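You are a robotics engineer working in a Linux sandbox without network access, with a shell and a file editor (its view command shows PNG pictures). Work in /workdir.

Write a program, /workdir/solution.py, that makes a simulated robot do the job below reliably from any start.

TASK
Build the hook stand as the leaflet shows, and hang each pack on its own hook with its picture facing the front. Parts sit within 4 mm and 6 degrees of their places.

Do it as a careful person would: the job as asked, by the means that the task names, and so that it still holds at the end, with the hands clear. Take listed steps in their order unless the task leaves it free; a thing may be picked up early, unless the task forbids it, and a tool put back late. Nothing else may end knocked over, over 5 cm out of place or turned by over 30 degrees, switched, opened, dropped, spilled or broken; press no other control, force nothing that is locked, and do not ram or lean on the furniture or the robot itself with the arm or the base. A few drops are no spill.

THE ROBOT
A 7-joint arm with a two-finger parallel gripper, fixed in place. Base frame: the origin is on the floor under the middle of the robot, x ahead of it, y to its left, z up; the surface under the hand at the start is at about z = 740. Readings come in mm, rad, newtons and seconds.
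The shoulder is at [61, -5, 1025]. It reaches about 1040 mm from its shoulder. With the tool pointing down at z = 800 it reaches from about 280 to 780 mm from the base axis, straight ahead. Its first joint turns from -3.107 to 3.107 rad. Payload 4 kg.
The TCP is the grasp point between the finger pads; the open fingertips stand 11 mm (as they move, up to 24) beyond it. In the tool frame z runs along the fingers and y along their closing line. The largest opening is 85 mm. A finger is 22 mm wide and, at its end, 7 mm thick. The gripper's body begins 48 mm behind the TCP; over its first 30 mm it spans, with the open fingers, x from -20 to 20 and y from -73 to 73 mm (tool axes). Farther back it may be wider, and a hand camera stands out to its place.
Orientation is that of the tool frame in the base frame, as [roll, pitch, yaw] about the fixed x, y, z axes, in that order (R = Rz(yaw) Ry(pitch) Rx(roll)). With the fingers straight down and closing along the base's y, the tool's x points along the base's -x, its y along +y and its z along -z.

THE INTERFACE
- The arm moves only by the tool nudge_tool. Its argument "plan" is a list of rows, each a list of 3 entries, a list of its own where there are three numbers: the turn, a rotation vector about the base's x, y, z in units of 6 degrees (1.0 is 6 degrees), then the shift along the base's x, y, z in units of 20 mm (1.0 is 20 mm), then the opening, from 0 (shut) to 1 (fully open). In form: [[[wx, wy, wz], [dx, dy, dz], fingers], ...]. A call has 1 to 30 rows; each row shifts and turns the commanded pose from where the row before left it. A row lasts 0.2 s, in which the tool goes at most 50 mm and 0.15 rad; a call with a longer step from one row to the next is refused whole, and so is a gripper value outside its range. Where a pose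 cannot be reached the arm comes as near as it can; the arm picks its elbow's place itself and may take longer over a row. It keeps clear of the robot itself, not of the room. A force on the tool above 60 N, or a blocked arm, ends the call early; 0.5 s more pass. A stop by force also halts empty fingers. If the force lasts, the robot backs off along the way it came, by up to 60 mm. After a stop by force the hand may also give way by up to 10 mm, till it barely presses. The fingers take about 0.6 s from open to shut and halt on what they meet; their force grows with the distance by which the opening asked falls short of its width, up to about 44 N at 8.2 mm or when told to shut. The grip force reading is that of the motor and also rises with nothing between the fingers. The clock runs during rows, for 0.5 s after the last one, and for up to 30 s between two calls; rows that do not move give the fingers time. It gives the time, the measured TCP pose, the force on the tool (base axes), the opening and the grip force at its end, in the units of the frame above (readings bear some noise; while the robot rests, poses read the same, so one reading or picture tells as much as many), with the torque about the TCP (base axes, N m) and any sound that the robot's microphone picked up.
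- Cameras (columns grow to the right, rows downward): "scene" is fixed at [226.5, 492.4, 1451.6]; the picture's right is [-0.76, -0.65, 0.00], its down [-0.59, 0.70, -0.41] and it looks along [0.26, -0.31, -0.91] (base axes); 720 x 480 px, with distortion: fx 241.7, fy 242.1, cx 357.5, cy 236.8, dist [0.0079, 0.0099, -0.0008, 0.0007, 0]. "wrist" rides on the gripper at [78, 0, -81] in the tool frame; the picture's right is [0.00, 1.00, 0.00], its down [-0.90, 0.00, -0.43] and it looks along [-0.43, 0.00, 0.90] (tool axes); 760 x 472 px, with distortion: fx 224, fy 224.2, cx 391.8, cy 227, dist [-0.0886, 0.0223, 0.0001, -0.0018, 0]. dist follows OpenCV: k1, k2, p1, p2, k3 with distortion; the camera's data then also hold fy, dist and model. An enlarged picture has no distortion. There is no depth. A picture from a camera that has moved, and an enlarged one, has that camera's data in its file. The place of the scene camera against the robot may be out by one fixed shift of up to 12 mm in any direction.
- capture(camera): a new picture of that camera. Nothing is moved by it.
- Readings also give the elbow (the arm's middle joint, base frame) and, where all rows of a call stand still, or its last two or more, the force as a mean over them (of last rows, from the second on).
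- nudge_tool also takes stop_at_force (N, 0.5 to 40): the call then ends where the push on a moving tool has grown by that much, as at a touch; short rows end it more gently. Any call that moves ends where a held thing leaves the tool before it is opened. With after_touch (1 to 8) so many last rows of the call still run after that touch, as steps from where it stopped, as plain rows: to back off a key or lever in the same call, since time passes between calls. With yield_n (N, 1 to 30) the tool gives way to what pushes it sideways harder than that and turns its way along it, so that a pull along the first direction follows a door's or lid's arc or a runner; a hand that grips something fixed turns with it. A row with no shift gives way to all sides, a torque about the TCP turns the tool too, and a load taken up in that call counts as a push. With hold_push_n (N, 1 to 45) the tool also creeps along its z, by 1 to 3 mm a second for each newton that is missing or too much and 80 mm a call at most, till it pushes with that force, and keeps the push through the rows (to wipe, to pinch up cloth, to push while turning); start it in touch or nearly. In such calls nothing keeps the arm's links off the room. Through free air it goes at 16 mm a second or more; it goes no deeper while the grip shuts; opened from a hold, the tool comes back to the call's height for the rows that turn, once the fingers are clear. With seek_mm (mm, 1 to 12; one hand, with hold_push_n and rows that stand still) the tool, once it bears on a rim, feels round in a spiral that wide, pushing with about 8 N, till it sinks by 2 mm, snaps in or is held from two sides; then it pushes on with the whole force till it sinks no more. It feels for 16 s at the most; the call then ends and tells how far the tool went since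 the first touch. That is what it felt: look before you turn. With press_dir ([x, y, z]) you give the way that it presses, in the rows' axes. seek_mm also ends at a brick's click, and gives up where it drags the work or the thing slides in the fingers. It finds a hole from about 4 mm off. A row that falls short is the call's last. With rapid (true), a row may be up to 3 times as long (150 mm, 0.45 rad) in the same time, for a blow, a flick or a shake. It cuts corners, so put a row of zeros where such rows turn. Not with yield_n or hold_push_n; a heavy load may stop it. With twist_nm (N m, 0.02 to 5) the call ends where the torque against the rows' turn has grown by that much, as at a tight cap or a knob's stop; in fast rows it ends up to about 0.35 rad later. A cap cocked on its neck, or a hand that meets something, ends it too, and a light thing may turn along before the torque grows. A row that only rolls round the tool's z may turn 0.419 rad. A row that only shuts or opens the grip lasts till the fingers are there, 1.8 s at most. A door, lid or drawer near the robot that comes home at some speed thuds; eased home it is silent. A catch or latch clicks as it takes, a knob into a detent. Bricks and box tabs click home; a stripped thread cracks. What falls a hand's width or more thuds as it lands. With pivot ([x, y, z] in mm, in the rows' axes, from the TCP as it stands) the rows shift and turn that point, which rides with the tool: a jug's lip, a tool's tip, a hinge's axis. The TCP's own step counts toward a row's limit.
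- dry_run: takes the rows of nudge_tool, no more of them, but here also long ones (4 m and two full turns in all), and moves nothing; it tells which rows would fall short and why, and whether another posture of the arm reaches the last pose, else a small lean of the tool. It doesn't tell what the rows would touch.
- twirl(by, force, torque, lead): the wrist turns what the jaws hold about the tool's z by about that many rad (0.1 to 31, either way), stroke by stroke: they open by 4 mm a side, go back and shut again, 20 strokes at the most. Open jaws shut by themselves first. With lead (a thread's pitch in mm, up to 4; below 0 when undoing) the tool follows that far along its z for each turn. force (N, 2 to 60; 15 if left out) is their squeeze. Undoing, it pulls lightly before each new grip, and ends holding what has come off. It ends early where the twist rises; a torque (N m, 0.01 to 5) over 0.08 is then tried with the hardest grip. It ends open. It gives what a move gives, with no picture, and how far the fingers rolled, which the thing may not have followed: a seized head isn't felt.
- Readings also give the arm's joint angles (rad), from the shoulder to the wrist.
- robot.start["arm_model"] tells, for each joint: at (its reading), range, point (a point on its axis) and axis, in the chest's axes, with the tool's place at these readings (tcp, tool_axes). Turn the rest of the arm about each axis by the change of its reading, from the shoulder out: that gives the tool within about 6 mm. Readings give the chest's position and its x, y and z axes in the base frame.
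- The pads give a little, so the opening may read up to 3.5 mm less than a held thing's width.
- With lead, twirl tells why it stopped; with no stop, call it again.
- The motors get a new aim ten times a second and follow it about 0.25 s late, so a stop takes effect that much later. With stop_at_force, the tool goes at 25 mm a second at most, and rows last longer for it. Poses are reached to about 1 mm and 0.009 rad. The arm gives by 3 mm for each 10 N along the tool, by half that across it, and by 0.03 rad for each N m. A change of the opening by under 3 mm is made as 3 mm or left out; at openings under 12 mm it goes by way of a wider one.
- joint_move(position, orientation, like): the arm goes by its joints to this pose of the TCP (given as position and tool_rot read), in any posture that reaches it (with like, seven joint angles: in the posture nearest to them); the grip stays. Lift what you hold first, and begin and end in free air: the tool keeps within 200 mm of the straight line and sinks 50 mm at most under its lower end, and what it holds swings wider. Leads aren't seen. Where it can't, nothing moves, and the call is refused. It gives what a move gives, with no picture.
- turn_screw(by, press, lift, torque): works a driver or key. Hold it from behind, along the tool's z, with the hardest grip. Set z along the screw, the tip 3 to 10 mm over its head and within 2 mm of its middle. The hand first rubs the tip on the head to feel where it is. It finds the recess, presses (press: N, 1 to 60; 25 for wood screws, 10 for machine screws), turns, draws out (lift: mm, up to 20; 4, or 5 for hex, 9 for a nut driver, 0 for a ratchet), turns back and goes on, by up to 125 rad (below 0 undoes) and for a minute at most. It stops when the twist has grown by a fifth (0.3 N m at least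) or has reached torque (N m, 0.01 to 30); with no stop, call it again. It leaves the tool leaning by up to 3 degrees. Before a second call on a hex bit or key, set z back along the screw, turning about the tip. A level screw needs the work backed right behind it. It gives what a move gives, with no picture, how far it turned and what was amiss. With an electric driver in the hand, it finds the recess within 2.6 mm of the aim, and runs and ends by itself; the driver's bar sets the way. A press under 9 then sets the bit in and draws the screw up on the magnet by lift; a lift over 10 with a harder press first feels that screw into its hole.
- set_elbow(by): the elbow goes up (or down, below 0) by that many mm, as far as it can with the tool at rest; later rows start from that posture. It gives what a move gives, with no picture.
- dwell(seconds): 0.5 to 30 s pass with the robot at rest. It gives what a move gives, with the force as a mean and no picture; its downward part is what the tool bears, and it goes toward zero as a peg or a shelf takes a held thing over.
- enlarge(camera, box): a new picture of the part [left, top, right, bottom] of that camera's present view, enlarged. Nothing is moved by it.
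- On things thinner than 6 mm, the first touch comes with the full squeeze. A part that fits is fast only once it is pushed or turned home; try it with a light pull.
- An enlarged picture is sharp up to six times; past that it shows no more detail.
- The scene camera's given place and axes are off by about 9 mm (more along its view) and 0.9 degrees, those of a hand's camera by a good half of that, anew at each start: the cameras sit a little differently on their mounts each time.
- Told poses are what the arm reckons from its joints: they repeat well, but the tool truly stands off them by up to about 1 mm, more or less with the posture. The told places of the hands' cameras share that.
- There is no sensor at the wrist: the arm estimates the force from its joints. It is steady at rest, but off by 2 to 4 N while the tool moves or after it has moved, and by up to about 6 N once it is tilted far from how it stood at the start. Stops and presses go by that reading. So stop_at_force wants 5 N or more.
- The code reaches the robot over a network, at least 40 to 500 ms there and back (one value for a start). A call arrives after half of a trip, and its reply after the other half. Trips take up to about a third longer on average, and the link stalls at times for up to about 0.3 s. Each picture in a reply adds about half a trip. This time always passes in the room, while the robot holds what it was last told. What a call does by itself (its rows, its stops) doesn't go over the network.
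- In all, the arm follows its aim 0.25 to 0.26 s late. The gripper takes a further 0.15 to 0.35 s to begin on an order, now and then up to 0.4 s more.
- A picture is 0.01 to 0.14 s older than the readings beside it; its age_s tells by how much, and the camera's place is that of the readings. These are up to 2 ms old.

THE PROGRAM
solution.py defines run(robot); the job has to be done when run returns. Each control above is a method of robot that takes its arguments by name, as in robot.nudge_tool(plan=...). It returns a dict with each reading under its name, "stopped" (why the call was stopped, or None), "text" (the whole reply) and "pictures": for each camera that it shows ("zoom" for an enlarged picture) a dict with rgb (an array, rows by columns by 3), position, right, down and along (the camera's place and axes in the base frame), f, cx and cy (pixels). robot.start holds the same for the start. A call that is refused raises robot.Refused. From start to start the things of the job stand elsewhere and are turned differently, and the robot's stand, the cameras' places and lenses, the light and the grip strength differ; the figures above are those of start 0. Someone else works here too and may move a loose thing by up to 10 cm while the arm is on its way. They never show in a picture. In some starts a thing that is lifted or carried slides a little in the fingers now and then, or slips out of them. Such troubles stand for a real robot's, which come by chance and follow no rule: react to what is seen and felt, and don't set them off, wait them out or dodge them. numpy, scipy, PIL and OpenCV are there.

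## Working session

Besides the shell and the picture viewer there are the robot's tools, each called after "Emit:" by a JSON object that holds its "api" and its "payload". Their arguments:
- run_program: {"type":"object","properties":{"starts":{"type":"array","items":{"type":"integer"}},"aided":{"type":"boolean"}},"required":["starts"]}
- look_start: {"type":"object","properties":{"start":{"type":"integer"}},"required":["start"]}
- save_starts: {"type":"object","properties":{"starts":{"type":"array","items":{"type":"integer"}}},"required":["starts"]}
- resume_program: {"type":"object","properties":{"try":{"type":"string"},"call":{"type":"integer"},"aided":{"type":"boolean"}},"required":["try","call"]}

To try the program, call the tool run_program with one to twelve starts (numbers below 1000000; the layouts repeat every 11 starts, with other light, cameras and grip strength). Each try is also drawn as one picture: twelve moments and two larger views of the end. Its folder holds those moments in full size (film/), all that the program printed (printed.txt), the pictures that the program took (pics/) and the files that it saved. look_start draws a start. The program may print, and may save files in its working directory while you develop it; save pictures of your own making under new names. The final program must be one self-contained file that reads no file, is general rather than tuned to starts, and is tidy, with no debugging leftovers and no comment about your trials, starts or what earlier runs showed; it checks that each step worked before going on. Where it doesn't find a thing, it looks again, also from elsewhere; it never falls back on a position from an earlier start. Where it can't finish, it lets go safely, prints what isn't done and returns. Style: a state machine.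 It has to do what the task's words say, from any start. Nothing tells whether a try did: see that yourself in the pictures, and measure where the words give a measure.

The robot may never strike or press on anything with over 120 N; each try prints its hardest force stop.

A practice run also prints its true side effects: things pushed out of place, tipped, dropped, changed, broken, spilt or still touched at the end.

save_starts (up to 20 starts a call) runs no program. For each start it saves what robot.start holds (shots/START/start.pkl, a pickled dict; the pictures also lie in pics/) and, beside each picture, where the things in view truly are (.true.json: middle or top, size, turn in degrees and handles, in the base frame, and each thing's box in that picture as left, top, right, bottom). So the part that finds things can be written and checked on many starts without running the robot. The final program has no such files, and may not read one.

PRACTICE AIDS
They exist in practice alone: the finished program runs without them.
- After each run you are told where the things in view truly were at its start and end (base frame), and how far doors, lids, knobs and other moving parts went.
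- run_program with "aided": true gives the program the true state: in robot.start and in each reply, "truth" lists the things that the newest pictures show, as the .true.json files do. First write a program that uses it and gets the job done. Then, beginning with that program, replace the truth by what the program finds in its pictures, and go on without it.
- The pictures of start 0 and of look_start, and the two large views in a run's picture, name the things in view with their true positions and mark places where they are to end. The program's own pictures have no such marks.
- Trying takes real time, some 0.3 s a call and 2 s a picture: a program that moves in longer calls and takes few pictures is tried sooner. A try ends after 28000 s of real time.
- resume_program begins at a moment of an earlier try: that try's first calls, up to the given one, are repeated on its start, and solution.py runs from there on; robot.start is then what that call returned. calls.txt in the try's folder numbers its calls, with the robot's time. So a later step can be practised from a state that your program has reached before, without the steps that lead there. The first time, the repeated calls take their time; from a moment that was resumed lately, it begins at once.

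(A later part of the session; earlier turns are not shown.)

```bash
cd /workdir && cat src/g_job.py
```

```text
# --------------------------------------------------------------------- state machine

State = enum.Enum("State", "CALIBRATE FIND_FOOT SURVEY SET_FOOT CHOOSE APPROACH GRIP CARRY "
                           "INSERT RELEASE VERIFY STRAIGHTEN REVIEW PARK DONE")
# How far things are sought from where they should be: shifts (mm) and turns (degrees).
ON_BENCH = [(8, 8, 0, 0, 0, 5), (30, 30, 0, 0, 0, 12)]
ON_STAND = [(6, 6, 0, 0, 0, 2), (30, 30, 0, 0, 0, 6)]
JUST_TAKEN = [(2, 1, 1, 0.5, 1, 0.5), (9, 1, 1, 0.5, 1, 0.5)]
IN_HAND = [(slide, 1, slide, 0.5, slide, 0.5) for slide in (2, 7, 18, 5)]
CLEAR_SIGHTING = 0.63
TRIES_PER_PART = 7
TROUBLES_IN_ALL = 25


def overview(direction, radius=440):
    return around(direction, radius, 1270) @ turn(Y_AXIS, -10) @ HALF_TURN @ POINT_DOWN


def retreat(path, tool):
    """The poses of the path that the tool has passed, the latest first."""
    left = gap(tool, path[-1])[0]
    return [path[0], *(pose for pose in path[1:] if gap(pose, path[-1])[0] > left)][::-1]


class Job:
    """Each state is a method that does one step, checks it and names the next state."""

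    def __init__(self, robot):
        self.robot = robot
        self.arm = Arm(robot)
        self.camera = Camera(robot, self.arm)
        self.bench = Bench()
        self.planner = Planner(self.bench)
        self.view = None  # the latest map of the bench
        self.part = self.plan = None  # what is being worked on, and how
        self.load = None  # the held part, in the tool's frame
        self.troubles = 0

    def run(self):
        state = State.CALIBRATE
        while state is not State.DONE:
            try:
                state = getattr(self, state.name.lower())()
            except (Trouble, self.robot.Refused) as trouble:
                print(f"{state.name}: {trouble}")
                state = self.recover(state, trouble)
        undone = [part.name for part in self.bench.parts if not part.home]
        print("Not in place: " + ", ".join(undone) if undone else "The stand is complete.")

    def recover(self, state, trouble):
        self.troubles += 1
        if self.part and not isinstance(trouble, Moved):
            self.part.tries += 1
        if isinstance(trouble, Dropped):
            self.load = None
            self.part.pose, self.part.holder, self.part.home = None, None, False
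        if state is State.PARK:
            return State.DONE
        if self.troubles > TROUBLES_IN_ALL:
            return State.PARK
        if state in (State.FIND_FOOT, State.CALIBRATE):
            return state if self.troubles < 4 else State.PARK
        return State.SURVEY

    # Moving.

    def obstacles(self):
        return self.bench.bodies(self.part) if self.load else self.bench.bodies()

    def go(self, poses, **options):
        """Moves the tool and makes sure that a held part came along."""
        arrived = self.arm.move(poses, **options) if len(poses) else True
        if self.load:
            self.part.pose = self.arm.pose @ self.load.pose
            if not self.gripping():
                raise Dropped(f"the {self.part.name} left the fingers")
        return arrived

    def gripping(self):
        grasp = self.plan.grasp
        return max(grasp.width - 5, grasp.ask + 0.6) < self.arm.width < grasp.width + 3

    def paths_to(self, target):
        return route(self.arm.aim, target, Cargo(self.arm.opening, self.load), self.obstacles())

    def travel(self, target, watch=False):
        """Goes up, across and down; with `watch` it looks at the bench before going down."""
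        paths = self.paths_to(target)
        if not paths:
            raise Trouble("no free way")
        up, across, down = paths
        arrived = self.go(up[1:] + across[1:])
        if self.arm.swivel > 0.9:
            self.arm.raise_elbow()
        if not arrived:
            raise Trouble("stopped on the way")
        if watch:
            self.watch()
        if not self.go(down[1:], guard=15, settle=3):
            self.go(retreat(down, self.arm.pose))
            raise Trouble("stopped on the way down")

    # Looking.

    def measure(self, thing, frame, freedoms, picture):
        """The best fit of the thing's outline; a wider search has to do better to count."""
        best = thing
        for freedom in freedoms:
            found = locate(best, frame, freedom, [picture], self.bench.bodies(thing), rivals=6)
            if best is thing or found.rating > best.rating + 0.02:
                best = found
        return best

    def measure_at_rest(self, thing, picture):
        if thing.holder:
            return self.measure(thing, thing.pose @ thing.kind.pivot, [thing.kind.play], picture)
        return self.measure(thing, shift(*thing.middle), ON_BENCH, picture)

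    def measure_load(self, freedoms=IN_HAND):
        """Measures how the part sits in the fingers; returns how far it has slid."""
        part = self.part
        frame = self.arm.pose @ shift(z=fingertip(self.plan.grasp.width) - 12)
        found = self.measure(part, frame, freedoms, self.camera.close_up(part.corners))
        if found.rating < CLEAR_SIGHTING:
            raise Trouble(f"cannot make out the {part.name} in the fingers")
        slid = np.linalg.norm(found.corners - part.corners, axis=1).max()
        part.pose, self.load.pose = found.pose, inverse(self.arm.pose) @ found.pose
        return slid

    def measure_stand(self, support):
        """Measures where the stand is, by its foot or by a part of it."""
        foot, picture = self.bench.foot, self.camera.close_up(support.corners)
        found = self.measure(support, shift(*support.middle), ON_STAND, picture)
        if found.rating < CLEAR_SIGHTING:
            raise Moved(f"the {support.name} is not where it was")
        self.bench.move(foot, found.pose @ inverse(support.pose) @ foot.pose)

    def on_view(self, thing, picture):
        """Whether the picture shows enough of the thing to judge where it is."""
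        length = sum(outline.weights.sum()
                     for outline in outlines(thing, [picture], self.bench.bodies(thing)))
        return length > 2.5 * thing.shape.radius and picture.inside(picture.project(thing.middle))

    def watch(self):
        """Makes sure that the things in view still stand where they did."""
        picture = self.camera.wide()
        for thing in self.obstacles():
            if isinstance(thing, Thing) and not thing.holder and self.on_view(thing, picture):
                found = self.measure(thing, shift(*thing.middle), ON_BENCH[:1], picture)
                if found.rating < 0.55 or gap(found.pose, thing.pose)[0] > 6:
                    raise Moved(f"the {thing.name} is not where it was")

    def close_ups(self, thing, count=3):
        """Yields pictures of the thing, each from another side."""
        self.arm.opening = self.arm.opening if self.load else FULL_OPENING
        taken = []
        for tool, sight in viewpoints(thing, self.camera.place, self.arm.aim, self.obstacles()):
            if all(sight @ other < 0.85 for other in taken) and self.paths_to(tool):
                self.travel(tool)
                yield self.camera.close_up(thing.corners, 25)
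                taken.append(sight)
                if len(taken) == count:
                    return

    def read_facing(self, pack, picture):
        """Turns the pack's pose so that its picture is at the front; True if it was not."""
        front = faces_front(pack, picture, self.bench.bodies(pack), self.bench.white)
        pack.facing_known |= front is not None
        if front is False:
            pack.pose = pack.pose @ HALF_TURN
        return front is False

    def inspect_pack(self, pack):
        for picture in self.close_ups(pack):
            found = self.measure_at_rest(pack, picture)
            if found.rating < CLEAR_SIGHTING:
                raise Moved(f"the {pack.name} is not where it was")
            pack.pose = found.pose
            self.read_facing(pack, picture)
            if pack.facing_known:
                return
        raise Trouble(f"cannot tell which way the {pack.name} faces")

    # Handling.

    def hover_over(self, thing, plan):
        """Brings the open hand near its grasp and measures the thing from there."""
        self.arm.opening = plan.take
        self.travel(thing.pose @ plan.grasp.pose @ shift(z=-BACK_OFF), watch=True)
        picture = self.camera.close_up(thing.corners, 20)
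        found = self.measure_at_rest(thing, picture)
        if found.rating < CLEAR_SIGHTING or gap(found.pose, thing.pose)[0] > 10:
            raise Moved(f"the {thing.name} is not where it was")
        self.bench.move(thing, found.pose)
        return picture

    def take(self, thing):
        """Shuts the fingers on the thing; where that fails, the hand draws back."""
        grasp = self.plan.grasp
        seat = thing.pose @ grasp.pose
        self.go([seat @ shift(z=-BACK_OFF)], step=15, settle=0)
        if self.go([seat], step=8, guard=10):
            self.arm.set_opening(grasp.ask)
            if self.gripping():
                return
        self.let_go(self.plan.take)
        raise Trouble(f"could not take hold of the {thing.name}")

    def let_go(self, opening):
        self.arm.set_opening(opening)
        self.load = None
        self.go([self.arm.aim @ shift(z=-20), self.arm.aim @ shift(z=-BACK_OFF)], step=12, settle=3)

    def adopt(self, plan):
        """Takes up a plan; from now on the part is known by the twin that the plan uses."""
        self.plan = plan
        self.part.pose = self.part.pose @ plan.twin
        if self.load:
            self.load.pose = self.load.pose @ plan.twin
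        return State.CARRY if self.load else State.APPROACH

    def way_in(self):
        return self.planner.way_in(self.part, self.plan.slot, self.plan.spot)

    def held_grasp(self):
        return self.plan.grasp._replace(pose=inverse(self.load.pose))

    # States.

    def calibrate(self):
        """Looks at the open fingers from a few places to learn how the camera sits on the hand."""
        start, pictures = bearing(self.arm.pose[:3, 3]), []
        self.arm.opening = FULL_OPENING
        self.go([within_reach(shift(z=max(0, 1130 - self.arm.aim[2, 3])) @ self.arm.aim, False)])
        for offset in (0, 25, -25, 50):
            if self.arm.swivel > 0.9:
                with contextlib.suppress(self.robot.Refused):
                    self.arm.unwind(overview(start + offset))
        for offset in (0, 12, 24, -12):
            self.travel(overview(start + offset))
            pictures.append(self.camera.fingers())
            pads = locate(Body(PADS, UPRIGHT), UPRIGHT, (16, 16, 16, 1.5, 1.5, 1.5), pictures[-2:],
                          [], rivals=6)
            if len(pictures) > 1 and pads.rating > 0.85:
                refine(pads, UPRIGHT, np.repeat([9, 0.03], 3), pictures[-2:], [], (0.5, 0.4, 0.3))
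                self.camera.place = inverse(pads.pose) @ self.camera.place
                return State.FIND_FOOT
        raise Trouble("cannot make out the fingers")

    def find_foot(self):
        start = bearing(self.arm.pose[:3, 3])
        for offset in (0, 35, 70, 105, -35, -70, -105):
            self.travel(overview(float(np.clip(start + offset, -150, 150))))
            picture = self.camera.wide()
            found = search(self.bench.foot, TopView([picture], white_of([picture])), [])
            if found:
                self.bench.foot.pose = found.pose
                return State.SURVEY
        raise Trouble("the foot is nowhere to be seen")

    def survey(self):
        """Finds every thing on the bench, looking from further places while one is missing."""
        bench, pictures = self.bench, []
        self.arm.opening = self.arm.opening if self.load else FULL_OPENING
        middle = bearing(bench.foot.middle)
        things = [thing for thing in (bench.foot, bench.block, *bench.parts)
                  if thing.holder is None and not (self.load and thing is self.part)]
        guesses = {thing: thing.pose for thing in things}
        for places in ([(26, 440), (0, 440), (-28, 440)], [(-14, 350), (14, 350), (48, 440)],
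                       [(15, 520), (-15, 520), (-50, 440)]):
            for offset, radius in places:
                self.travel(within_reach(overview(middle + offset, radius), False))
                pictures.append(self.camera.wide())
            bench.white = white_of(pictures)
            self.view = TopView(pictures, bench.white)
            things = [thing for thing in things if not self.find(thing)]
            if not bench.leaflets:
                bench.leaflets = search_leaflets(self.view, bench.bodies())
            if not things:
                break
        for thing in things:
            if thing is bench.foot:
                raise Trouble("the foot is not to be seen")
            thing.pose = None
        return State.CHOOSE

    def find(self, thing):
        """Finds a thing in the latest map; True if it is there."""
        bench = self.bench
        if thing.holder:
            return True
        if thing.pose is not None:
            found = locate(thing, shift(*thing.middle), ON_BENCH[0], self.view.pictures,
                           bench.bodies(thing))
            if found.rating > 0.62:
                if gap(found.pose, thing.pose)[0] > 4:
                    bench.move(thing, found.pose)
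                return True
        others = [body for body in bench.bodies(thing) if getattr(body, "holder", None) is not thing]
        found = search(thing, self.view, others)
        if not found:
            return False
        if thing is bench.block and thing.pose is None:
            for part, seat in zip(bench.posts + bench.hooks, BLOCK_HOLES + BLOCK_RAIL):
                part.pose, part.holder = found.pose @ seat, thing
            thing.pose = found.pose
        bench.move(thing, found.pose)
        thing.facing_known = thing.kind is not PACK_KIND
        return True

    def set_foot(self):
        """Draws the foot nearer by its sockets, since the stand would be out of reach."""
        foot, planner = self.bench.foot, self.planner
        self.part = None
        foot.tries += 1
        others, loose = self.bench.bodies(foot), [self.bench.bar, *self.bench.packs]
        goal = planner.foot_goal(others)
        if goal is None:
            return self.clear_way(planner.foot_goal(self.bench.bodies(foot, *loose)), others)
        for _ in SOCKETS:
            self.plan = planner.drag(goal)
            if not self.plan:
                break
            self.hover_over(foot, self.plan)
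            self.take(foot)
            self.go([self.plan.spot @ self.plan.grasp.pose], step=5, guard=25)
            self.bench.move(foot, laid_flat(self.arm.pose @ inverse(self.plan.grasp.pose)))
            self.let_go(self.plan.leave)
            self.measure_stand(foot)
        return State.CHOOSE

    def clear_way(self, goal, others):
        """Plans to set aside a part that keeps the foot from this goal."""
        for self.part in self.planner.in_the_way(goal, others) if goal is not None else ():
            plan = self.planner.set_down(self.part, self.view)
            if plan:
                return self.adopt(plan)
        return State.CHOOSE

    def choose(self):
        """Takes the next part in the leaflet's order and plans its move."""
        bench, planner = self.bench, self.planner
        if self.load:
            return self.replan()
        if (not any(part.holder is bench.foot for part in bench.parts) and bench.foot.tries < 3
                and not planner.reach_test()(bench.foot.pose, 6)):
            return State.SET_FOOT
        for step in bench.steps:
            parts = [part for part in step if not part.home and part.pose is not None
                     and part.tries < TRIES_PER_PART and bench.free_slots(part)]
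            # The middle pack goes first, while there is room beside its hook.
            parts.sort(key=lambda part: (part.tries, part.slot != 1, radius_of(part.middle)))
            for self.part in parts:
                if not self.part.facing_known:
                    self.inspect_pack(self.part)
                plan = planner.choose(self.part, planner.goals(self.part))
                if plan:
                    return self.adopt(plan)
            for self.part in parts:
                plan = planner.stopover(self.part, self.view)
                if plan:
                    self.part.tries += 1
                    return self.adopt(plan)
        self.part = None
        return State.STRAIGHTEN if bench.fitted(PACK_KIND) else State.PARK

    def replan(self):
        """Plans anew for the part as it now sits in the fingers."""
        part, planner, held = self.part, self.planner, self.held_grasp()
        plan = None
        if part.tries < TRIES_PER_PART:
            plan = (planner.choose(part, planner.goals(part), held)
                    or planner.stopover(part, self.view, held))
        plan = plan or planner.set_down(part, self.view, held)
        if not plan:
            print(f"CHOOSE: nowhere to put the {part.name}")
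            return State.PARK
        return self.adopt(plan)

    def approach(self):
        part = self.part
        picture = self.hover_over(part, self.plan)
        if part.kind is PACK_KIND and self.read_facing(part, picture):
            return State.CHOOSE
        way_out, obstacles = self.bench.way_out(part), self.bench.bodies(part)
        if finger_room(part, way_out, self.plan.grasp, obstacles)[1] < 0.5:
            part.tries += 1
            return State.CHOOSE
        return State.GRIP

    def grip(self):
        """Takes the part, looks whether it sits in the fingers as meant, and lifts it clear."""
        part = self.part
        self.take(part)
        self.load = Body(part.shape, inverse(self.plan.grasp.pose))
        part.pose = self.arm.pose @ self.load.pose
        try:
            self.measure_load(JUST_TAKEN)
        except Trouble:
            self.let_go(self.plan.take)
            raise
        way = [pose @ inverse(self.load.pose) for pose in self.bench.way_out(part)]
        if not self.go(way[-2::-1], step=8, guard=14):
            self.go(way[-1:], step=8, guard=14)
            self.let_go(self.plan.take)
            raise Trouble(f"the {part.name} does not come free")
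        part.holder = None
        return State.CARRY

    def carry(self):
        self.travel(self.way_in()[0] @ inverse(self.load.pose), watch=True)
        return State.INSERT

    def insert(self):
        """Measures part and place, leads the part in gently and checks that it has arrived."""
        part, kind = self.part, self.part.kind
        if self.measure_load() > 10:
            return State.CHOOSE
        if self.plan.slot is not None:
            self.measure_stand(self.bench.bar if kind is HOOK_KIND else self.bench.foot)
        way = self.way_in()
        tools = [pose @ inverse(self.load.pose) for pose in way]
        press = shift(z=-kind.press if self.plan.slot is not None else -1)
        self.go(tools[:1], step=10)
        self.go([tool for tool in tools[1:-1] for _ in range(3)] + [press @ tools[-1]],
                step=6, guard=kind.guard, settle=3)
        self.measure_load()
        if gap(part.pose @ kind.pivot, way[-1] @ kind.pivot)[0] < 5:
            return State.RELEASE
        print(f"INSERT: the {part.name} did not go in")
        part.tries += 1
        back = [tool for tool in retreat(tools, self.arm.pose) for _ in range(2)]
        if not self.go(back, step=6, guard=10):
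            return State.RELEASE  # it is wedged in its place, and settles once it is free
        return State.INSERT if part.tries < TRIES_PER_PART else State.CHOOSE

    def release(self):
        part = self.part
        part.pose = self.way_in()[-1]
        if self.plan.slot is not None:
            part.slot, part.holder = self.plan.slot, self.bench.foot
        self.let_go(self.plan.leave)
        return State.VERIFY

    def verify(self):
        """Looks whether the part has stayed where it was put."""
        part, bench = self.part, self.bench
        first = self.camera.close_up(part.corners, 20)
        seen = False
        for picture in itertools.chain([first], self.close_ups(part, 2)):
            found = self.measure_at_rest(part, picture)
            if found.rating > CLEAR_SIGHTING:
                seen = True
                if part.holder:
                    part.pose = found.pose
                    if not bench.sits_well(part):
                        self.measure_stand(bench.foot)
                        part.pose = found.pose
                    part.home = bench.sits_well(part)
                if part.home and part.kind in (POST_KIND, BAR_KIND):
                    part.pose = bench.place(part.kind, part.slot)
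                if part.home or not part.holder:
                    return State.CHOOSE
        if not seen:
            raise Dropped(f"the {part.name} did not stay where it was put")
        print(f"VERIFY: the {part.name} does not sit well")
        part.tries += 1
        return State.CHOOSE

    def straighten(self):
        """Eases the bar back with a finger, for the packs draw the posts forward in their play."""
        bench, plan = self.bench, self.planner.straddle()
        if plan and bench.bar.tries < TRIES_PER_PART:
            bench.bar.tries += 1
            self.arm.opening = plan.take
            self.travel(bench.place(BAR_KIND, 0) @ plan.grasp.pose @ shift(z=-BACK_OFF))
            self.measure_stand(bench.foot)
            seat = bench.place(BAR_KIND, 0) @ plan.grasp.pose
            touch, pushed = (shift(*bench.foot.pose[:3, 1] * (plan.take / 2 - 4 + y)) @ seat
                             for y in (-5, 5.5))
            self.go([seat @ shift(z=-BACK_OFF)], step=15, settle=0)
            if self.go([seat], step=8, guard=10):
                self.go([blend(seat, touch, 0.5), pushed], step=1.5, guard=8)
                self.go([touch], step=0.6, settle=0)
                self.go([seat], step=3, settle=0)
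            self.let_go(plan.take)
        return State.REVIEW

    def review(self):
        bench = self.bench
        for _ in self.close_ups(bench.bar, 1):
            self.measure_stand(bench.foot)
            for part in bench.parts:
                if part.home:
                    picture = self.camera.close_up(part.corners, 20)
                    found = self.measure_at_rest(part, picture)
                    part.pose = found.pose
                    if not bench.sits_well(part) or found.rating < CLEAR_SIGHTING:
                        print("review:", part.name, round(found.rating, 2), self.on_view(part, picture), bench.sits_well(part))
        return State.PARK

    def park(self):
        """Lets go of what is still held, just above the bench, and takes the hand away."""
        if self.load:
            down = shift(z=TABLE_Z - self.part.lowest) @ self.arm.aim
            with contextlib.suppress(Trouble):
                self.go([down], step=8, guard=8)
            self.let_go(self.plan.grasp.width + 16)
        self.travel(overview(bearing(self.arm.pose[:3, 3])))
        return State.DONE


def run(robot):
    Job(robot).run()
```

```bash
cd /workdir && cat dev/wrap.py dev/mk.sh dev/brief.py dev/lib.py dev/t7.py dev/drops.py dev/d3.py dev/d5.py
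```

```text
# ======================= development wrapper =======================
import pickle, time, traceback, os
np.set_printoptions(precision=1, suppress=True, linewidth=200)
_LOG = open('log.txt', 'w'); _N = [0]; _TRUTH = {}
_print = print
def _log(*a): _print(*a, file=_LOG, flush=True)
def print(*a): _print(*a); _log('PRINT', *a)
class _Spy:
    def __init__(s, r): s.r = r; s.start = r.start; s.Refused = r.Refused; s.n = 0; s.t = 0
    def __getattr__(s, name):
        def call(**k):
            rep = getattr(s.r, name)(**k); s.n += 1
            if rep.get('truth'): _TRUTH['t'] = rep['truth']
            if 'position' in rep and name != 'enlarge':
                s.t = rep['time_s']
                T = shift(*rep['position']); T[:3, :3] = Rotation.from_euler('xyz', rep['tool_rot']).as_matrix()
                snd = [l for l in rep['text'].split('\n') if 'sound' in l.lower() or 'hear' in l.lower()]
                _log(f"   #{s.n} t{s.t:.0f} {name[:5]} n{len(k.get('plan', []))} g{k.get('stop_at_force')} p{np.array(rep['position'])} F{np.array(rep['force'])} w{rep['grip_width']} f{rep['finger_force']} dq{np.abs(np.array(rep['joint angles']) - posture(T)[0]).max():.2f} e{ease(T):.0f}", rep['stopped'] or '', *snd)
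            return rep
        return call
def _overlay(pic, body, others):
    im = pic.rgb[:, :, ::-1].copy()
    for u in [u for o in outlines(body, [pic], others, 3000) for u in o.pixels]: cv2.circle(im, (int(round(u[0] * 8)), int(round(u[1] * 8))), 7, (255, 255, 0), -1, 8, 3)
    return im
_WIDE = [0]; _wide = Camera.wide
def _w(self):
    p = _wide(self); _WIDE[0] = p.focal; return p
Camera.wide = _w
_measure = Job.measure
def _m(self, thing, frame, freedom, picture):
    f = _measure(self, thing, frame, freedom, picture); _N[0] += 1
    d = inverse(thing.pose) @ f.pose
    _log(f" {'w' if abs(picture.focal - _WIDE[0]) < 0.01 else 'm'}{_N[0]} {thing.name} r{f.rating:.2f} v{f.on_view:.0f} f{picture.focal:.0f} d{d[:3, 3]} {np.degrees(rotation_between(np.eye(4), d))} at{f.middle}")
    tr = None
    if _TRUTH.get('t'):
        key = {'po': 'post', 'cr': 'crossbar', 'fo': 'foot', 'bl': 'bag clip', 'gr': 'jar label', 'pu': 'sachet', 'ho': 'hook block' if 'block' in thing.name else 'loop hook'}[thing.name[:2]]
        c = sorted([t for t in _TRUTH['t'] if key in t['name']], key=lambda t: np.linalg.norm(f.middle - t['centre']))
        if c:
            tr = c[0]; e = f.middle - tr['centre']
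            if abs(picture.focal - _WIDE[0]) > 0.01 or np.abs(e).max() > 5: _log(f"      err{e} tilt {math.degrees(math.acos(min(1, abs(f.pose[2, 2])))):.1f}/{tr['tilt']} yaw {heading(f.pose):.0f}/{tr['yaw']:.0f}")
    others = self.bench.bodies(thing)
    if abs(picture.focal - _WIDE[0]) > 0.01 or f.rating < 0.66:
        cv2.imwrite(f'm{_N[0]:03d}.jpg', _overlay(picture, f, others), [1, 85])
    names = {id(v): k for k, v in globals().items() if isinstance(v, Shape)}
    if not hasattr(picture, 'tag'):
        picture.tag = _N[0]; cv2.imwrite(f'p{_N[0]:03d}.jpg', picture.rgb[:, :, ::-1], [1, 97])
    pickle.dump(dict(pic=picture.tag, pose=picture.pose, focal=picture.focal, centre=picture.centre, tool=picture.hand[0].pose, width=self.arm.width, name=thing.name, shape=names[id(thing.shape)], guess=thing.pose, found=f.pose, rating=f.rating, frame=frame, freedom=freedom, white=self.bench.white, truth=tr, others=[(names[id(o.shape)], o.pose) for o in others]), open(f'm{_N[0]:03d}.pkl', 'wb'))
    return f
Job.measure = _m
_front = faces_front
def faces_front(*a):
    v = _front(*a); _log(' facing', a[0].name, v); return v
def _wrap(name):
    fn = getattr(Job, name)
    def w(self):
        t0 = time.process_time()
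        _log(name.upper(), self.part.name if self.part else '')
        r = fn(self)
        if name == 'choose' and self.plan and self.part:
            g = self.plan.grasp
            _log(f'  plan {self.part.name} slot {self.plan.slot} lean {math.degrees(math.acos(min(1, abs(g.pose[2, 2])))):.0f} cost {g.cost} open {self.plan.take}/{self.plan.leave}')
        if name == 'park' and _TRUTH.get('t'):
            self.camera.wide()
        if name in ('park', 'survey') and _TRUTH.get('t'):
            _log('   TRUE', [(t['name'][:9], [int(v) for v in t['centre']], int(t['yaw']), t['tilt']) for t in _TRUTH['t'] if any(k in t['name'] for k in ('post', 'bar', 'loop', 'pack', 'foot'))])
        if name == 'calibrate': _log('  place', self.camera.place[:3, 3])
        if name == 'survey':
            _log('  ', [(getattr(b, 'name', 'leaflet'), b.middle.round().tolist(), round(heading(b.pose))) for b in self.bench.bodies() if not getattr(b, 'holder', None)])
            pickle.dump(dict(white=self.view.white, pics=[dict(rgb=cv2.imencode('.jpg', p.rgb, [1, 97])[1], pose=p.pose, focal=p.focal, centre=p.centre, tool=p.hand[0].pose, width=self.arm.width) for p in self.view.pictures], bodies=[(b.name, b.pose, b.holder and b.holder.name, b.slot) for b in (self.bench.foot, self.bench.block, *self.bench.parts)], leaflets=[l.pose for l in self.bench.leaflets], truth=_TRUTH.get('t')), open(f'survey{self.robot.n}.pkl', 'wb'))
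        if time.process_time() - t0 > 4: _log(f'  cpu {time.process_time() - t0:.1f}')
        return r
    setattr(Job, name, w)
for _s in State:
    if _s is not State.DONE: _wrap(_s.name.lower())
def run(robot):
    try: Job(_Spy(robot)).run()
    except Exception: _log(traceback.format_exc()); raise
#!/bin/bash
cd /workdir; cat src/*.py dev/wrap.py > solution.py; python3 -m py_compile solution.py && python3 -m pyflakes solution.py 2>/dev/null | head
import sys,re,glob,ast,numpy as np,math
def final(line):
    T=ast.literal_eval(line.split('TRUE')[1].strip()); f=[t for t in T if t[0].startswith('stand')]
    if not f: return 'no foot in view'
    f=f[0]; a=math.radians(f[2]); out=[]
    for t in T:
        if t is f: continue
        d=np.array(t[1][:2])-f[1][:2]; x=d@[math.cos(a),math.sin(a)]; y=d@[-math.sin(a),math.cos(a)]
        out.append(f"{t[0][:2]}({x:.0f},{y:.0f},{t[1][2]-740} y{(t[2]-f[2]+45)%(90 if t[0][:2]=='sq' else 180 if t[0][:2]=='cr' else 360)-45} t{t[3]})")
    return ' '.join(sorted(out))
for run in sys.argv[1:]:
  for d in sorted(glob.glob(f'/workdir/runs/{run}*')):
    try: L=open(d+'/log.txt').read().split('\n')
    except Exception: continue
    print('=====',d.split('/')[-1]); state=''; last=None; plans=[]
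    for i,l in enumerate(L):
        if re.match('[A-Z_]+ ',l) and not l.startswith('PRINT'): state=l
        say=False
        if l.startswith('PRINT') or l.startswith('Traceback'): say=True
        m=re.match(r' ([mw])\d+ .* r([\d.]+) v\d+ f\d+ d\[(.*?)\] \[(.*?)\]',l)
        if m:
            dd=np.array(m[3].split(),float); rr=np.array(m[4].split(),float)
            say=float(m[2])<0.7 or np.abs(dd).max()>5 or np.abs(rr).max()>5
            if L[i+1].strip().startswith('err'):
                e=np.array(re.search(r'err\[(.*?)\]',L[i+1])[1].split(),float)
                say=say or np.abs(e).max()>2.6
                l=l.split(' at[')[0]+' '+L[i+1].strip()
        m=re.match(r'   #\d+ .* F\[(.*?)\] w.* dq([\d.]+) e(-?\d+) (.*)',l)
        if m: say=np.abs(np.array(m[1].split(),float)).max()>11 or m[4].strip()!='' or float(m[2])>1.2; l=l.split('; the comm')[0]
        if l.startswith('  plan') and 'slot None' in l: say=True
        if l.startswith('  cpu') and float(l.split()[1])>25: say=True
        if 'TRUE' in l: last=l
        if say: print(f'[{state.strip()}]',re.sub(' +',' ',l)[:200])
    if last: print('END',final(last))
import pickle,sys,time,glob
_src=''.join(open(f).read() for f in sorted(glob.glob('/workdir/src/*.py')))
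exec(compile(_src,'all','exec'))
np.set_printoptions(precision=2,suppress=True,linewidth=180)
def tpose(t,off=(0,0,0)):
    return shift(t['centre'][0],t['centre'][1],t['foot_top_z'][0])@turn(Z_AXIS,t['yaw'])@shift(*off)
def yaw_of(p): return math.degrees(math.atan2(p[1,0],p[0,0]))
def overlay(pic,bodies,others=()):
    im=pic.rgb[:,:,::-1].copy()
    for b in bodies:
        for u in [u for o in outlines(b,[pic],[x for x in list(bodies)+list(others) if x is not b],4000) for u in o.pixels]: cv2.circle(im,(int(round(u[0]*8)),int(round(u[1]*8))),6,(255,255,0),-1,8,3)
    return im
def sheet(ims,cols,sc,out='a'):
    ims=[cv2.resize(i,(int(760*sc),int(473*sc)),interpolation=cv2.INTER_AREA) for i in ims]
    while len(ims)%cols: ims.append(ims[0]*0)
    cv2.imwrite(f'/workdir/v/{out}.jpg',np.vstack([np.hstack(ims[i:i+cols]) for i in range(0,len(ims),cols)]),[1,92])

def load_m(run,n):
    d=pickle.load(open(f'/workdir/runs/{run}/m{n:03d}.pkl','rb'))
    pic=Picture.__new__(Picture); pic.rgb=cv2.imread(f'/workdir/runs/{run}/p{d["pic"]:03d}.jpg')[:,:,::-1].copy()
    pic.pose=d['pose']; pic.focal=d['focal']; pic.centre=d['centre']; pic.size=np.array(pic.rgb.shape[1::-1]); pic._tones={}; pic._masks={}
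    pic.hand=[hand_at(d['tool'],min(85,d['width']))]
    d['body']=Body(globals()[d['shape']],d['guess']); d['oth']=[Body(globals()[n],p) for n,p in d['others']]; d['picture']=pic
    return d
def remeasure(run,ns,show=True,cols=3,sc=0.62):
    ims=[]
    for n in ns:
        d=load_m(run,n); t0=time.time(); f=locate(d['body'],d['frame'],d['freedom'],[d['picture']],d['oth']); e=inverse(d['guess'])@f.pose
        print(n,d['name'],f'old {d["rating"]:.2f} new {f.rating:.2f} v{f.on_view:.0f}',e[:3,3].round(1),np.degrees(rotation_between(np.eye(4),e)).round(1),f.middle.round(1),f'{time.time()-t0:.2f}s')
        ims.append(overlay(d['picture'],[f],d['oth']))
    if show: sheet(ims,cols,sc)
def unpack(d,mount=np.eye(4)):
    p=Picture.__new__(Picture); p.rgb=cv2.imdecode(d['rgb'],1); p.pose=d['pose']@mount; p.focal=d['focal']; p.centre=d['centre']; p.size=np.array(p.rgb.shape[1::-1]); p._tones={}; p._masks={}
    p.hand=[hand_at(d['tool'],min(85,d['width']))]; return p
exec(open('/workdir/dev/lib.py').read())
NAMES={'foot':'stand foot','hook block':'hook block','crossbar':'crossbar','blue pack':'bag clip pack','green pack':'jar label pack','purple pack':'drying sachet pack'}
def bench_of(s):
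    L=pickle.load(open(f'runs/008_start{s}/log.pkl','rb'))
    T={t['name']:t for l in L for t in l['truth']}
    B=Bench()
    for th in (B.foot,B.block,B.bar,*B.packs): th.pose=tpose(T[NAMES[th.name]])
    for p,o in zip(B.posts+B.hooks,BLOCK_HOLES+BLOCK_RAIL): p.pose=B.block.pose@o; p.holder=B.block
    B.leaflets=[Body(LEAFLET,tpose(T['leaflet'],(0,-96,0)))]
    m=pickle.load(open(f'runs/008_start{s}/mount.pkl','rb'))
    P=[Picture(l,hand_at(l['tool'],l['width']),m) for l in L[:3]]
    B.view=TopView(P,white_of(P))
    return B
def desc(part,plan,Pl):
    g=plan.grasp; lean=math.degrees(math.acos(min(1,abs(g.pose[2,2]))))*-np.sign(g.pose[2,0])*np.sign(g.pose[2,2])
    w=Pl.way_in(part,plan.slot,plan.spot)
    return f"{part.name[:2]}{plan.slot if plan.slot is not None else '_SPOT'} l{lean:.0f} c{g.cost:.0f} o{plan.take-g.width:.0f}/{plan.leave-g.width:.0f} e{ease(part.pose@plan.twin@g.pose):.0f}/{reach_margin(w,g):.0f}"
def simulate(B):
    Pl=Planner(B); line=''; ok=True
    if not Pl.reach_test()(B.foot.pose,6):
        g=Pl.foot_goal(B.bodies(B.foot))
        if g is None: line+='NOGOAL '
        else:
            line+='DRAG %.0f/%.0f '%gap(g,B.foot.pose)
            for k in range(2):
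                pl=Pl.drag(g)
                if pl is None: line+='NODRAG '; break
                B.move(B.foot,pl.spot)
    for step in B.steps:
        for k in range(8):
            parts=sorted([p for p in step if not p.home],key=lambda p:(p.slot!=1,radius_of(p.middle)))
            if not parts: break
            for part in parts:
                plan=Pl.choose(part,Pl.goals(part))
                if plan: break
            if not plan:
                for part in parts:
                    plan=Pl.stopover(part,B.view)
                    if plan: break
            if not plan:
                line+=f'| {part.name[:4]} NONE '; ok=False; part.slot=B.free_slots(part)[0]; part.pose=B.place(part.kind,part.slot); part.holder=B.foot; part.home=True; continue
            line+='| '+desc(part,plan,Pl)+' '; g=plan.grasp; part.pose=part.pose@plan.twin; w=Pl.way_in(part,plan.slot,plan.spot)
            if route(B.way_out(part)[0]@g.pose,w[0]@g.pose,Cargo(g.width,Body(part.shape,inverse(g.pose))),B.bodies(part)) is None: line+='NOROUTE '; ok=False
            part.pose=w[-1]; part.holder=None
            if plan.slot is not None: part.slot=plan.slot; part.holder=B.foot; part.home=True
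            if route(w[-1]@g.pose@shift(z=-BACK_OFF),around(bearing(B.foot.middle),440,1100)@HALF_TURN@POINT_DOWN,Cargo(plan.leave,None),B.bodies()) is None: line+='NOLEAVE '; ok=False
    return ok,line
if __name__=='__main__':
  for s in range(11):
    t0=time.time(); ok,line=simulate(bench_of(s)); print(s,line,round(time.time()-t0,1),flush=True)

# ======================= drop data collection (practice only) =======================
def _pack(p, width): return dict(rgb=cv2.imencode('.jpg', p.rgb, [1, 97])[1], pose=p.pose, focal=p.focal, centre=p.centre, tool=p.hand.pose, width=width)
def run(robot):
    job = Job(_Spy(robot)); B = job.bench
    job.find_foot(); job.calibrate(); job.survey()
    rng = np.random.default_rng(int(abs(B.foot.pose[0, 3]) * 1000))
    middle = bearing(B.foot.middle); names = {id(v): k for k, v in globals().items() if isinstance(v, Shape)}
    def shots():
        out = []; job.arm.opening = FULL_OPENING; seen = []
        for offset in (26, 0, -28):
            job.travel(overview(middle + offset)); out.append(_pack(job.camera.wide(), 85)); seen += [t for t in _TRUTH['t'] if t not in seen]
        return out, seen
    before, truth0 = shots(); first = before; bodies0 = [(names[id(b.shape)], b.pose) for b in B.bodies()]
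    order = [B.posts[0], B.hooks[2], B.bar, B.hooks[1], B.packs[1], B.posts[1], B.packs[0], B.hooks[0], B.packs[2]]
    for i, part in enumerate(order):
        try:
            job.part = part
            old = [(names[id(b.shape)], b.pose) for b in B.bodies()]
            slot = part.slot if part.slot is not None else int(rng.integers(2 if part.kind is POST_KIND else 3))
            plan = None
            for part.pose in (part.pose, part.pose @ HALF_TURN)[:1 + (part.kind is PACK_KIND)]:
                plan = job.planner.choose(part, [(slot, None)])
                if plan: break
            if not plan: _print('no plan', part.name); continue
            job.adopt(plan); job.hover_over(part, plan); job.grip()
            up, across, down = job.paths_to(job.way_in()[0] @ inverse(job.load.pose))
            path = up[1:] + across[1:] + down[1:]
            k = max(1, int(len(path) * rng.uniform(0.05, 0.85)))
            job.arm.move(path[:k][:-1] or path[:1], settle=0); job.arm.opening = plan.grasp.width + 14
            job.arm.move(path[k - 1:k + 2], settle=4)
            at = job.arm.pose @ job.load.pose
            job.load = None; part.pose = part.holder = None
            now, truth = shots()
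            key = {'po': 'post', 'cr': 'crossbar', 'bl': 'bag clip', 'gr': 'jar label', 'pu': 'sachet', 'ho': 'loop hook'}[part.name[:2]]
            new = sorted([t for t in truth if key in t['name']], key=lambda t: -min([np.linalg.norm(np.subtract(t['centre'], o['centre'])) for o in truth0 if o['name'] == t['name']] or [0]))
            t = new[0] if new else None
            _print(part.name, 'from', carry(at, part.shape.middle).round(), 'to', t and (t['centre'], t['tilt'], t['foot_top_z']))
            close = []
            if t and t['centre'][2] > 700:
                r = part.shape.radius + 10
                ball = Body(Shape([(-r * .8, r * .8, -r * .8, r * .8, -15, 15)], spacing=10), shift(*t['centre']) @ shift(*rng.normal(0, 4, 3)))
                close = [_pack(p, 85) for p in job.close_ups(ball, 3)]
            pickle.dump(dict(shape=names[id(part.shape)], name=part.name, colour=part.colour, before=before, first=first, now=now, close=close, truth=t, all=truth, white=B.white, old=old, bodies0=bodies0, bodies=[(names[id(b.shape)], b.pose) for b in B.bodies()], at=at), open(f'drop{i}.pkl', 'wb'))
            before, truth0 = now, truth
        except Trouble as e:
            _print('trouble', part.name, e)
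            if job.load: job.let_go(job.plan.take)
            part.pose = part.holder = None
            try: before, truth0 = shots()
            except Trouble: return
exec(open('/workdir/dev/lib.py').read())
def edge_tensors(picture, others, points, blur):
    """For each point, a matrix M such that t M t tells how well a line along t there lies on edges."""
    grain = np.linalg.norm(points.mean(0) - picture.eye) / picture.focal
    tone = picture.tone(1 if grain > 0.35 else 2)
    across, down = (np.gradient(tone, axis=axis) / grain for axis in (1, 0))
    strength = (across ** 2 + down ** 2).sum(2, keepdims=True) + C ** 2
    field = np.dstack([(across ** 2 - down ** 2).sum(2), 2 * (across * down).sum(2)]) / strength
    field = np.float32(field)
    if COL[0]: field *= cv2.dilate(picture.mask(*COL), np.ones((2 * round(2 / grain) + 1,) * 2))[..., None]
    for body in others:
        for outline in outlines(body, [picture], others, 2000):
            for pixel in outline.pixels.astype(int).tolist():
                cv2.circle(field, pixel, round((3.5 if outline.on_wire else 2.2) / grain), 0, -1)
    pixels = picture.project(points)
    field = cv2.GaussianBlur(field, (0, 0), blur / grain)
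    value = sample(field, pixels.reshape(-1, 61, 2)).reshape(-1, 2) * picture.inside(pixels)[:, None]
    a, b = (picture.pose[:3, i] - np.outer((pixels - picture.centre)[:, i] / picture.focal, picture.pose[:3, 2]) for i in (0, 1))
    a, b = a[:, :, None], b[:, :, None]; at, bt = a.transpose(0, 2, 1), b.transpose(0, 2, 1)
    return np.float32(value[:, 0, None, None] * (b * bt - a * at) - value[:, 1, None, None] * (a * bt + b * at)).reshape(-1, 9)
import os; C=float(os.environ.get('C',0.5)); BL=float(os.environ.get('BL',0.8)); N=96; COL=[None,None]; PW=float(os.environ.get('PW',1)); CL=float(os.environ.get('CL',9))
def change(now, then):
    """How much each pixel differs from an earlier picture taken from the same place, from 0 to 1."""
    pixels = np.dstack(np.meshgrid(*map(np.arange, now.size)))
    rays = np.dstack([(pixels - now.centre) / now.focal, np.ones(pixels.shape[:2])]) @ now.pose[:3, :3].T
    ground = now.eye + rays * (TABLE_Z - now.eye[2]) / rays[..., 2:]
    ratio = 2 * np.log(now.tone(1) / sample(then.tone(1), then.project(ground)))
    ratio -= np.median(ratio, axis=(0, 1))
    lighter = ratio.mean(2)
    tinge = np.linalg.norm(ratio - lighter[..., None], axis=2)
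    return np.clip(np.max([tinge / 0.12, lighter / 0.25, -lighter / 0.6], axis=0) - 0.6, 0, 1)
WIDE=[]; LAM=float(os.environ.get('LAM',0))
def hull(points,cell):
    H=np.ones(len(points),np.float32)
    for p,m in WIDE:
        px=p.project(points); r=max(1,round(cell*0.6/1.25))
        v=sample(cv2.dilate(m,np.ones((2*r+1,)*2)),px.reshape(-1,61,2)).ravel()
        H=np.minimum(H,np.where(p.inside(px),v,1))
    return H
def attitudes(shape):
    long = np.ptp(shape.corners, axis=0).argmax(); level = np.roll(np.eye(3), long, axis=1)
    angles = [(roll, pitch, yaw) for pitch in span(90, 10) for roll in np.arange(0, 360, 22.5)
              for yaw in np.linspace(0, 360, max(1, round(36 * math.cos(math.radians(pitch)))), False)]
    return Rotation.from_euler("xyz", angles, degrees=True).as_matrix() @ level
def scan(shape, spot, pictures, others, count=40):
    cell = shape.radius / 15
    floor = max(spot[2] - 2 * shape.radius, TABLE_Z - 2*cell)
    layers = math.ceil((spot[2] + 2 * shape.radius - floor) / cell) + 1
    points = grid(floor + cell * np.arange(layers), spot[1] + span(30, 1) * cell, spot[0] + span(30, 1) * cell)[:, ::-1]
    tensors = sum(edge_tensors(picture, others, points, BL * cell) for picture in pictures).T.copy()
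    tensors=np.float32((tensors+LAM*np.eye(3).reshape(9,1))*hull(points,cell))
    chosen = np.linspace(0, len(shape.points) - 1, N).astype(int)
    local, axes = shape.points[chosen] - shape.middle, np.abs(shape.tangents[chosen]).argmax(1)
    wire=shape.on_wire[chosen]
    found = []; sights=unit(np.array([spot-p.eye for p in pictures]))
    for rotation in attitudes(shape):
        volumes = (np.einsum("ik,jk->kij", rotation, rotation).reshape(3, 9).astype(np.float32) @ tensors).reshape(3, layers, 61, 61)
        offsets = np.round(local @ rotation.T / cell).astype(int)
        low = offsets[:, 2].min(); offsets -= (-15, -15, low - 2); n = min(layers - offsets[:, 2].max(), int((spot[2]+shape.radius-floor)/cell)+low)
        if n<1: continue
        total = np.zeros((n, 31, 31), np.float32)
        for axis, (x, y, z) in zip(axes.tolist(), offsets.tolist()):
            total += volumes[axis, z:z + n, y:y + 31, x:x + 31]
        z, y, x = np.unravel_index(total.argmax(), total.shape)
        pose = shift(spot[0] + (x - 15) * cell, spot[1] + (y - 15) * cell, floor + (z + 2 - low) * cell); pose[:3, :3] = rotation
        found.append((total.max()/(1-(sights@rotation)**2).sum(0)[axes].sum()**PW, pose @ shift(*-shape.middle)))
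    found.sort(key=lambda f: -f[0]); best = []
    for score, pose in found:
        body = Body(shape, pose); body.score = score
        if all(np.linalg.norm(body.corners - other.corners, axis=1).max() > 4 * cell for other in best): best.append(body)
        if len(best) == count: break
    return best
def case(k):
    f=sorted(glob.glob('/workdir/runs/017_*/drop*.pkl'))[k]; D=pickle.load(open(f,'rb'))
    return D,[unpack(c) for c in D['close']],[Body(globals()[n],p) for n,p in D['bodies']],globals()[D['shape']]
if __name__=='__main__':
  ims=[]
  for k in map(int,sys.argv[1:]):
    D,P,O,S=case(k); t=D['truth']; rng=np.random.default_rng(k); t0=time.time()
    spot=np.array(t['centre'])+rng.uniform(-1,1,3)*S.radius*[.5,.5,.1]
    WIDE[:]=[(unpack(a),change(unpack(a),unpack(b))) for a,b in zip(D['now'],D['before'])]
    G=scan(S,spot,P,O,24); t1=time.time(); c=S.radius/15
    if os.environ.get('Q'): print(k,D['shape'],[j for j,g in enumerate(G) if np.linalg.norm(g.middle-t['centre'])<3*c and abs(abs(math.degrees(math.acos(min(1,abs(g.pose[2,2])))))-min(t['tilt'],180-t['tilt']))<20][:5],flush=True); continue
    F=[locate(g,shift(*g.middle),(c*1.5,c*1.5,c*1.5,8,8,8),P,O) for g in G]
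    i=int(np.argmax([f.rating for f in F])); b=F[i]; wrong=[f.rating for f in F if np.linalg.norm(f.middle-t['centre'])>8]
    print(k,D['shape'],'rank',i,'r',round(b.rating,2),'err',b.middle-t['centre'],'tilt',round(math.degrees(math.acos(np.clip(b.pose[2,2],-1,1)))),t['tilt'],'wrong',round(max(wrong or [0]),2),'near',[j for j,g in enumerate(G) if np.linalg.norm(g.middle-t['centre'])<3*c][:5],round(t1-t0),round(time.time()-t1),flush=True)
    ims.append(overlay(P[0],[b],O))
  if ims: sheet(ims,4,0.5,'d3_'+sys.argv[1])
exec(open('/workdir/dev/d3.py').read().split("if __name__")[0])
COLOURS['steel']=((-30,330),(0,0.3),(0.2,9))
def cover(p,bodies):
    m=np.zeros(p.rgb.shape[:2],np.float32)
    for b in bodies:
        for box in b.shape.boxes: cv2.fillConvexPoly(m,cv2.convexHull(np.int32(p.project(carry(b.pose,grid(*box))))),1)
        for u in np.int32(p.project(carry(b.pose,b.shape.points))).tolist(): cv2.circle(m,u,4,1,-1)
    return m
ims=[]
for k in range(24):
    D,P,O,S=case(k); t=D['truth']; now=[unpack(a) for a in D['now']]
    M=[change(p,unpack(b))*p.mask(D['colour'] or 'steel',D['white'])*(1-cover(p,[o for o in O if o.shape in (POST,BAR,HOOK,PACK)])) for p,b in zip(now,D[sys.argv[1]])]
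    V=TopView(now,D['white']); L=[]; Z=TABLE_Z+np.array([8,20,35,60,100,150])
    for z in Z:
        pts=np.dstack([V.cells,np.full(V.cells.shape[:2],z)]); H=np.ones(pts.shape[:2],np.float32); n=0
        for p,m in zip(now,M):
            px=p.project(pts); s=p.inside(px); n=n+s
            H=np.minimum(H,np.where(s,sample(cv2.dilate(m,np.ones((3,3))),px),1))
        L.append(cv2.GaussianBlur(np.float32(H*np.choose(n,[0,0.15,0.6,1])),(0,0),12/MAP_CELL))
    best,lay=np.max(L,0),np.argmax(L,0); out=[]
    im=np.clip(np.sqrt(best)*400,0,255).astype(np.uint8)
    while len(out)<4 and best.max()>0.01:
        c=np.unravel_index(best.argmax(),best.shape); out.append(f'{best.max():.2f} {(np.array([*V.cells[c],Z[lay[c]]])-t["centre"]).round().astype(int)}')
        best[np.linalg.norm(V.cells-V.cells[c],axis=2)<S.radius]=0
    print(k,D['shape'],out,flush=True)
```

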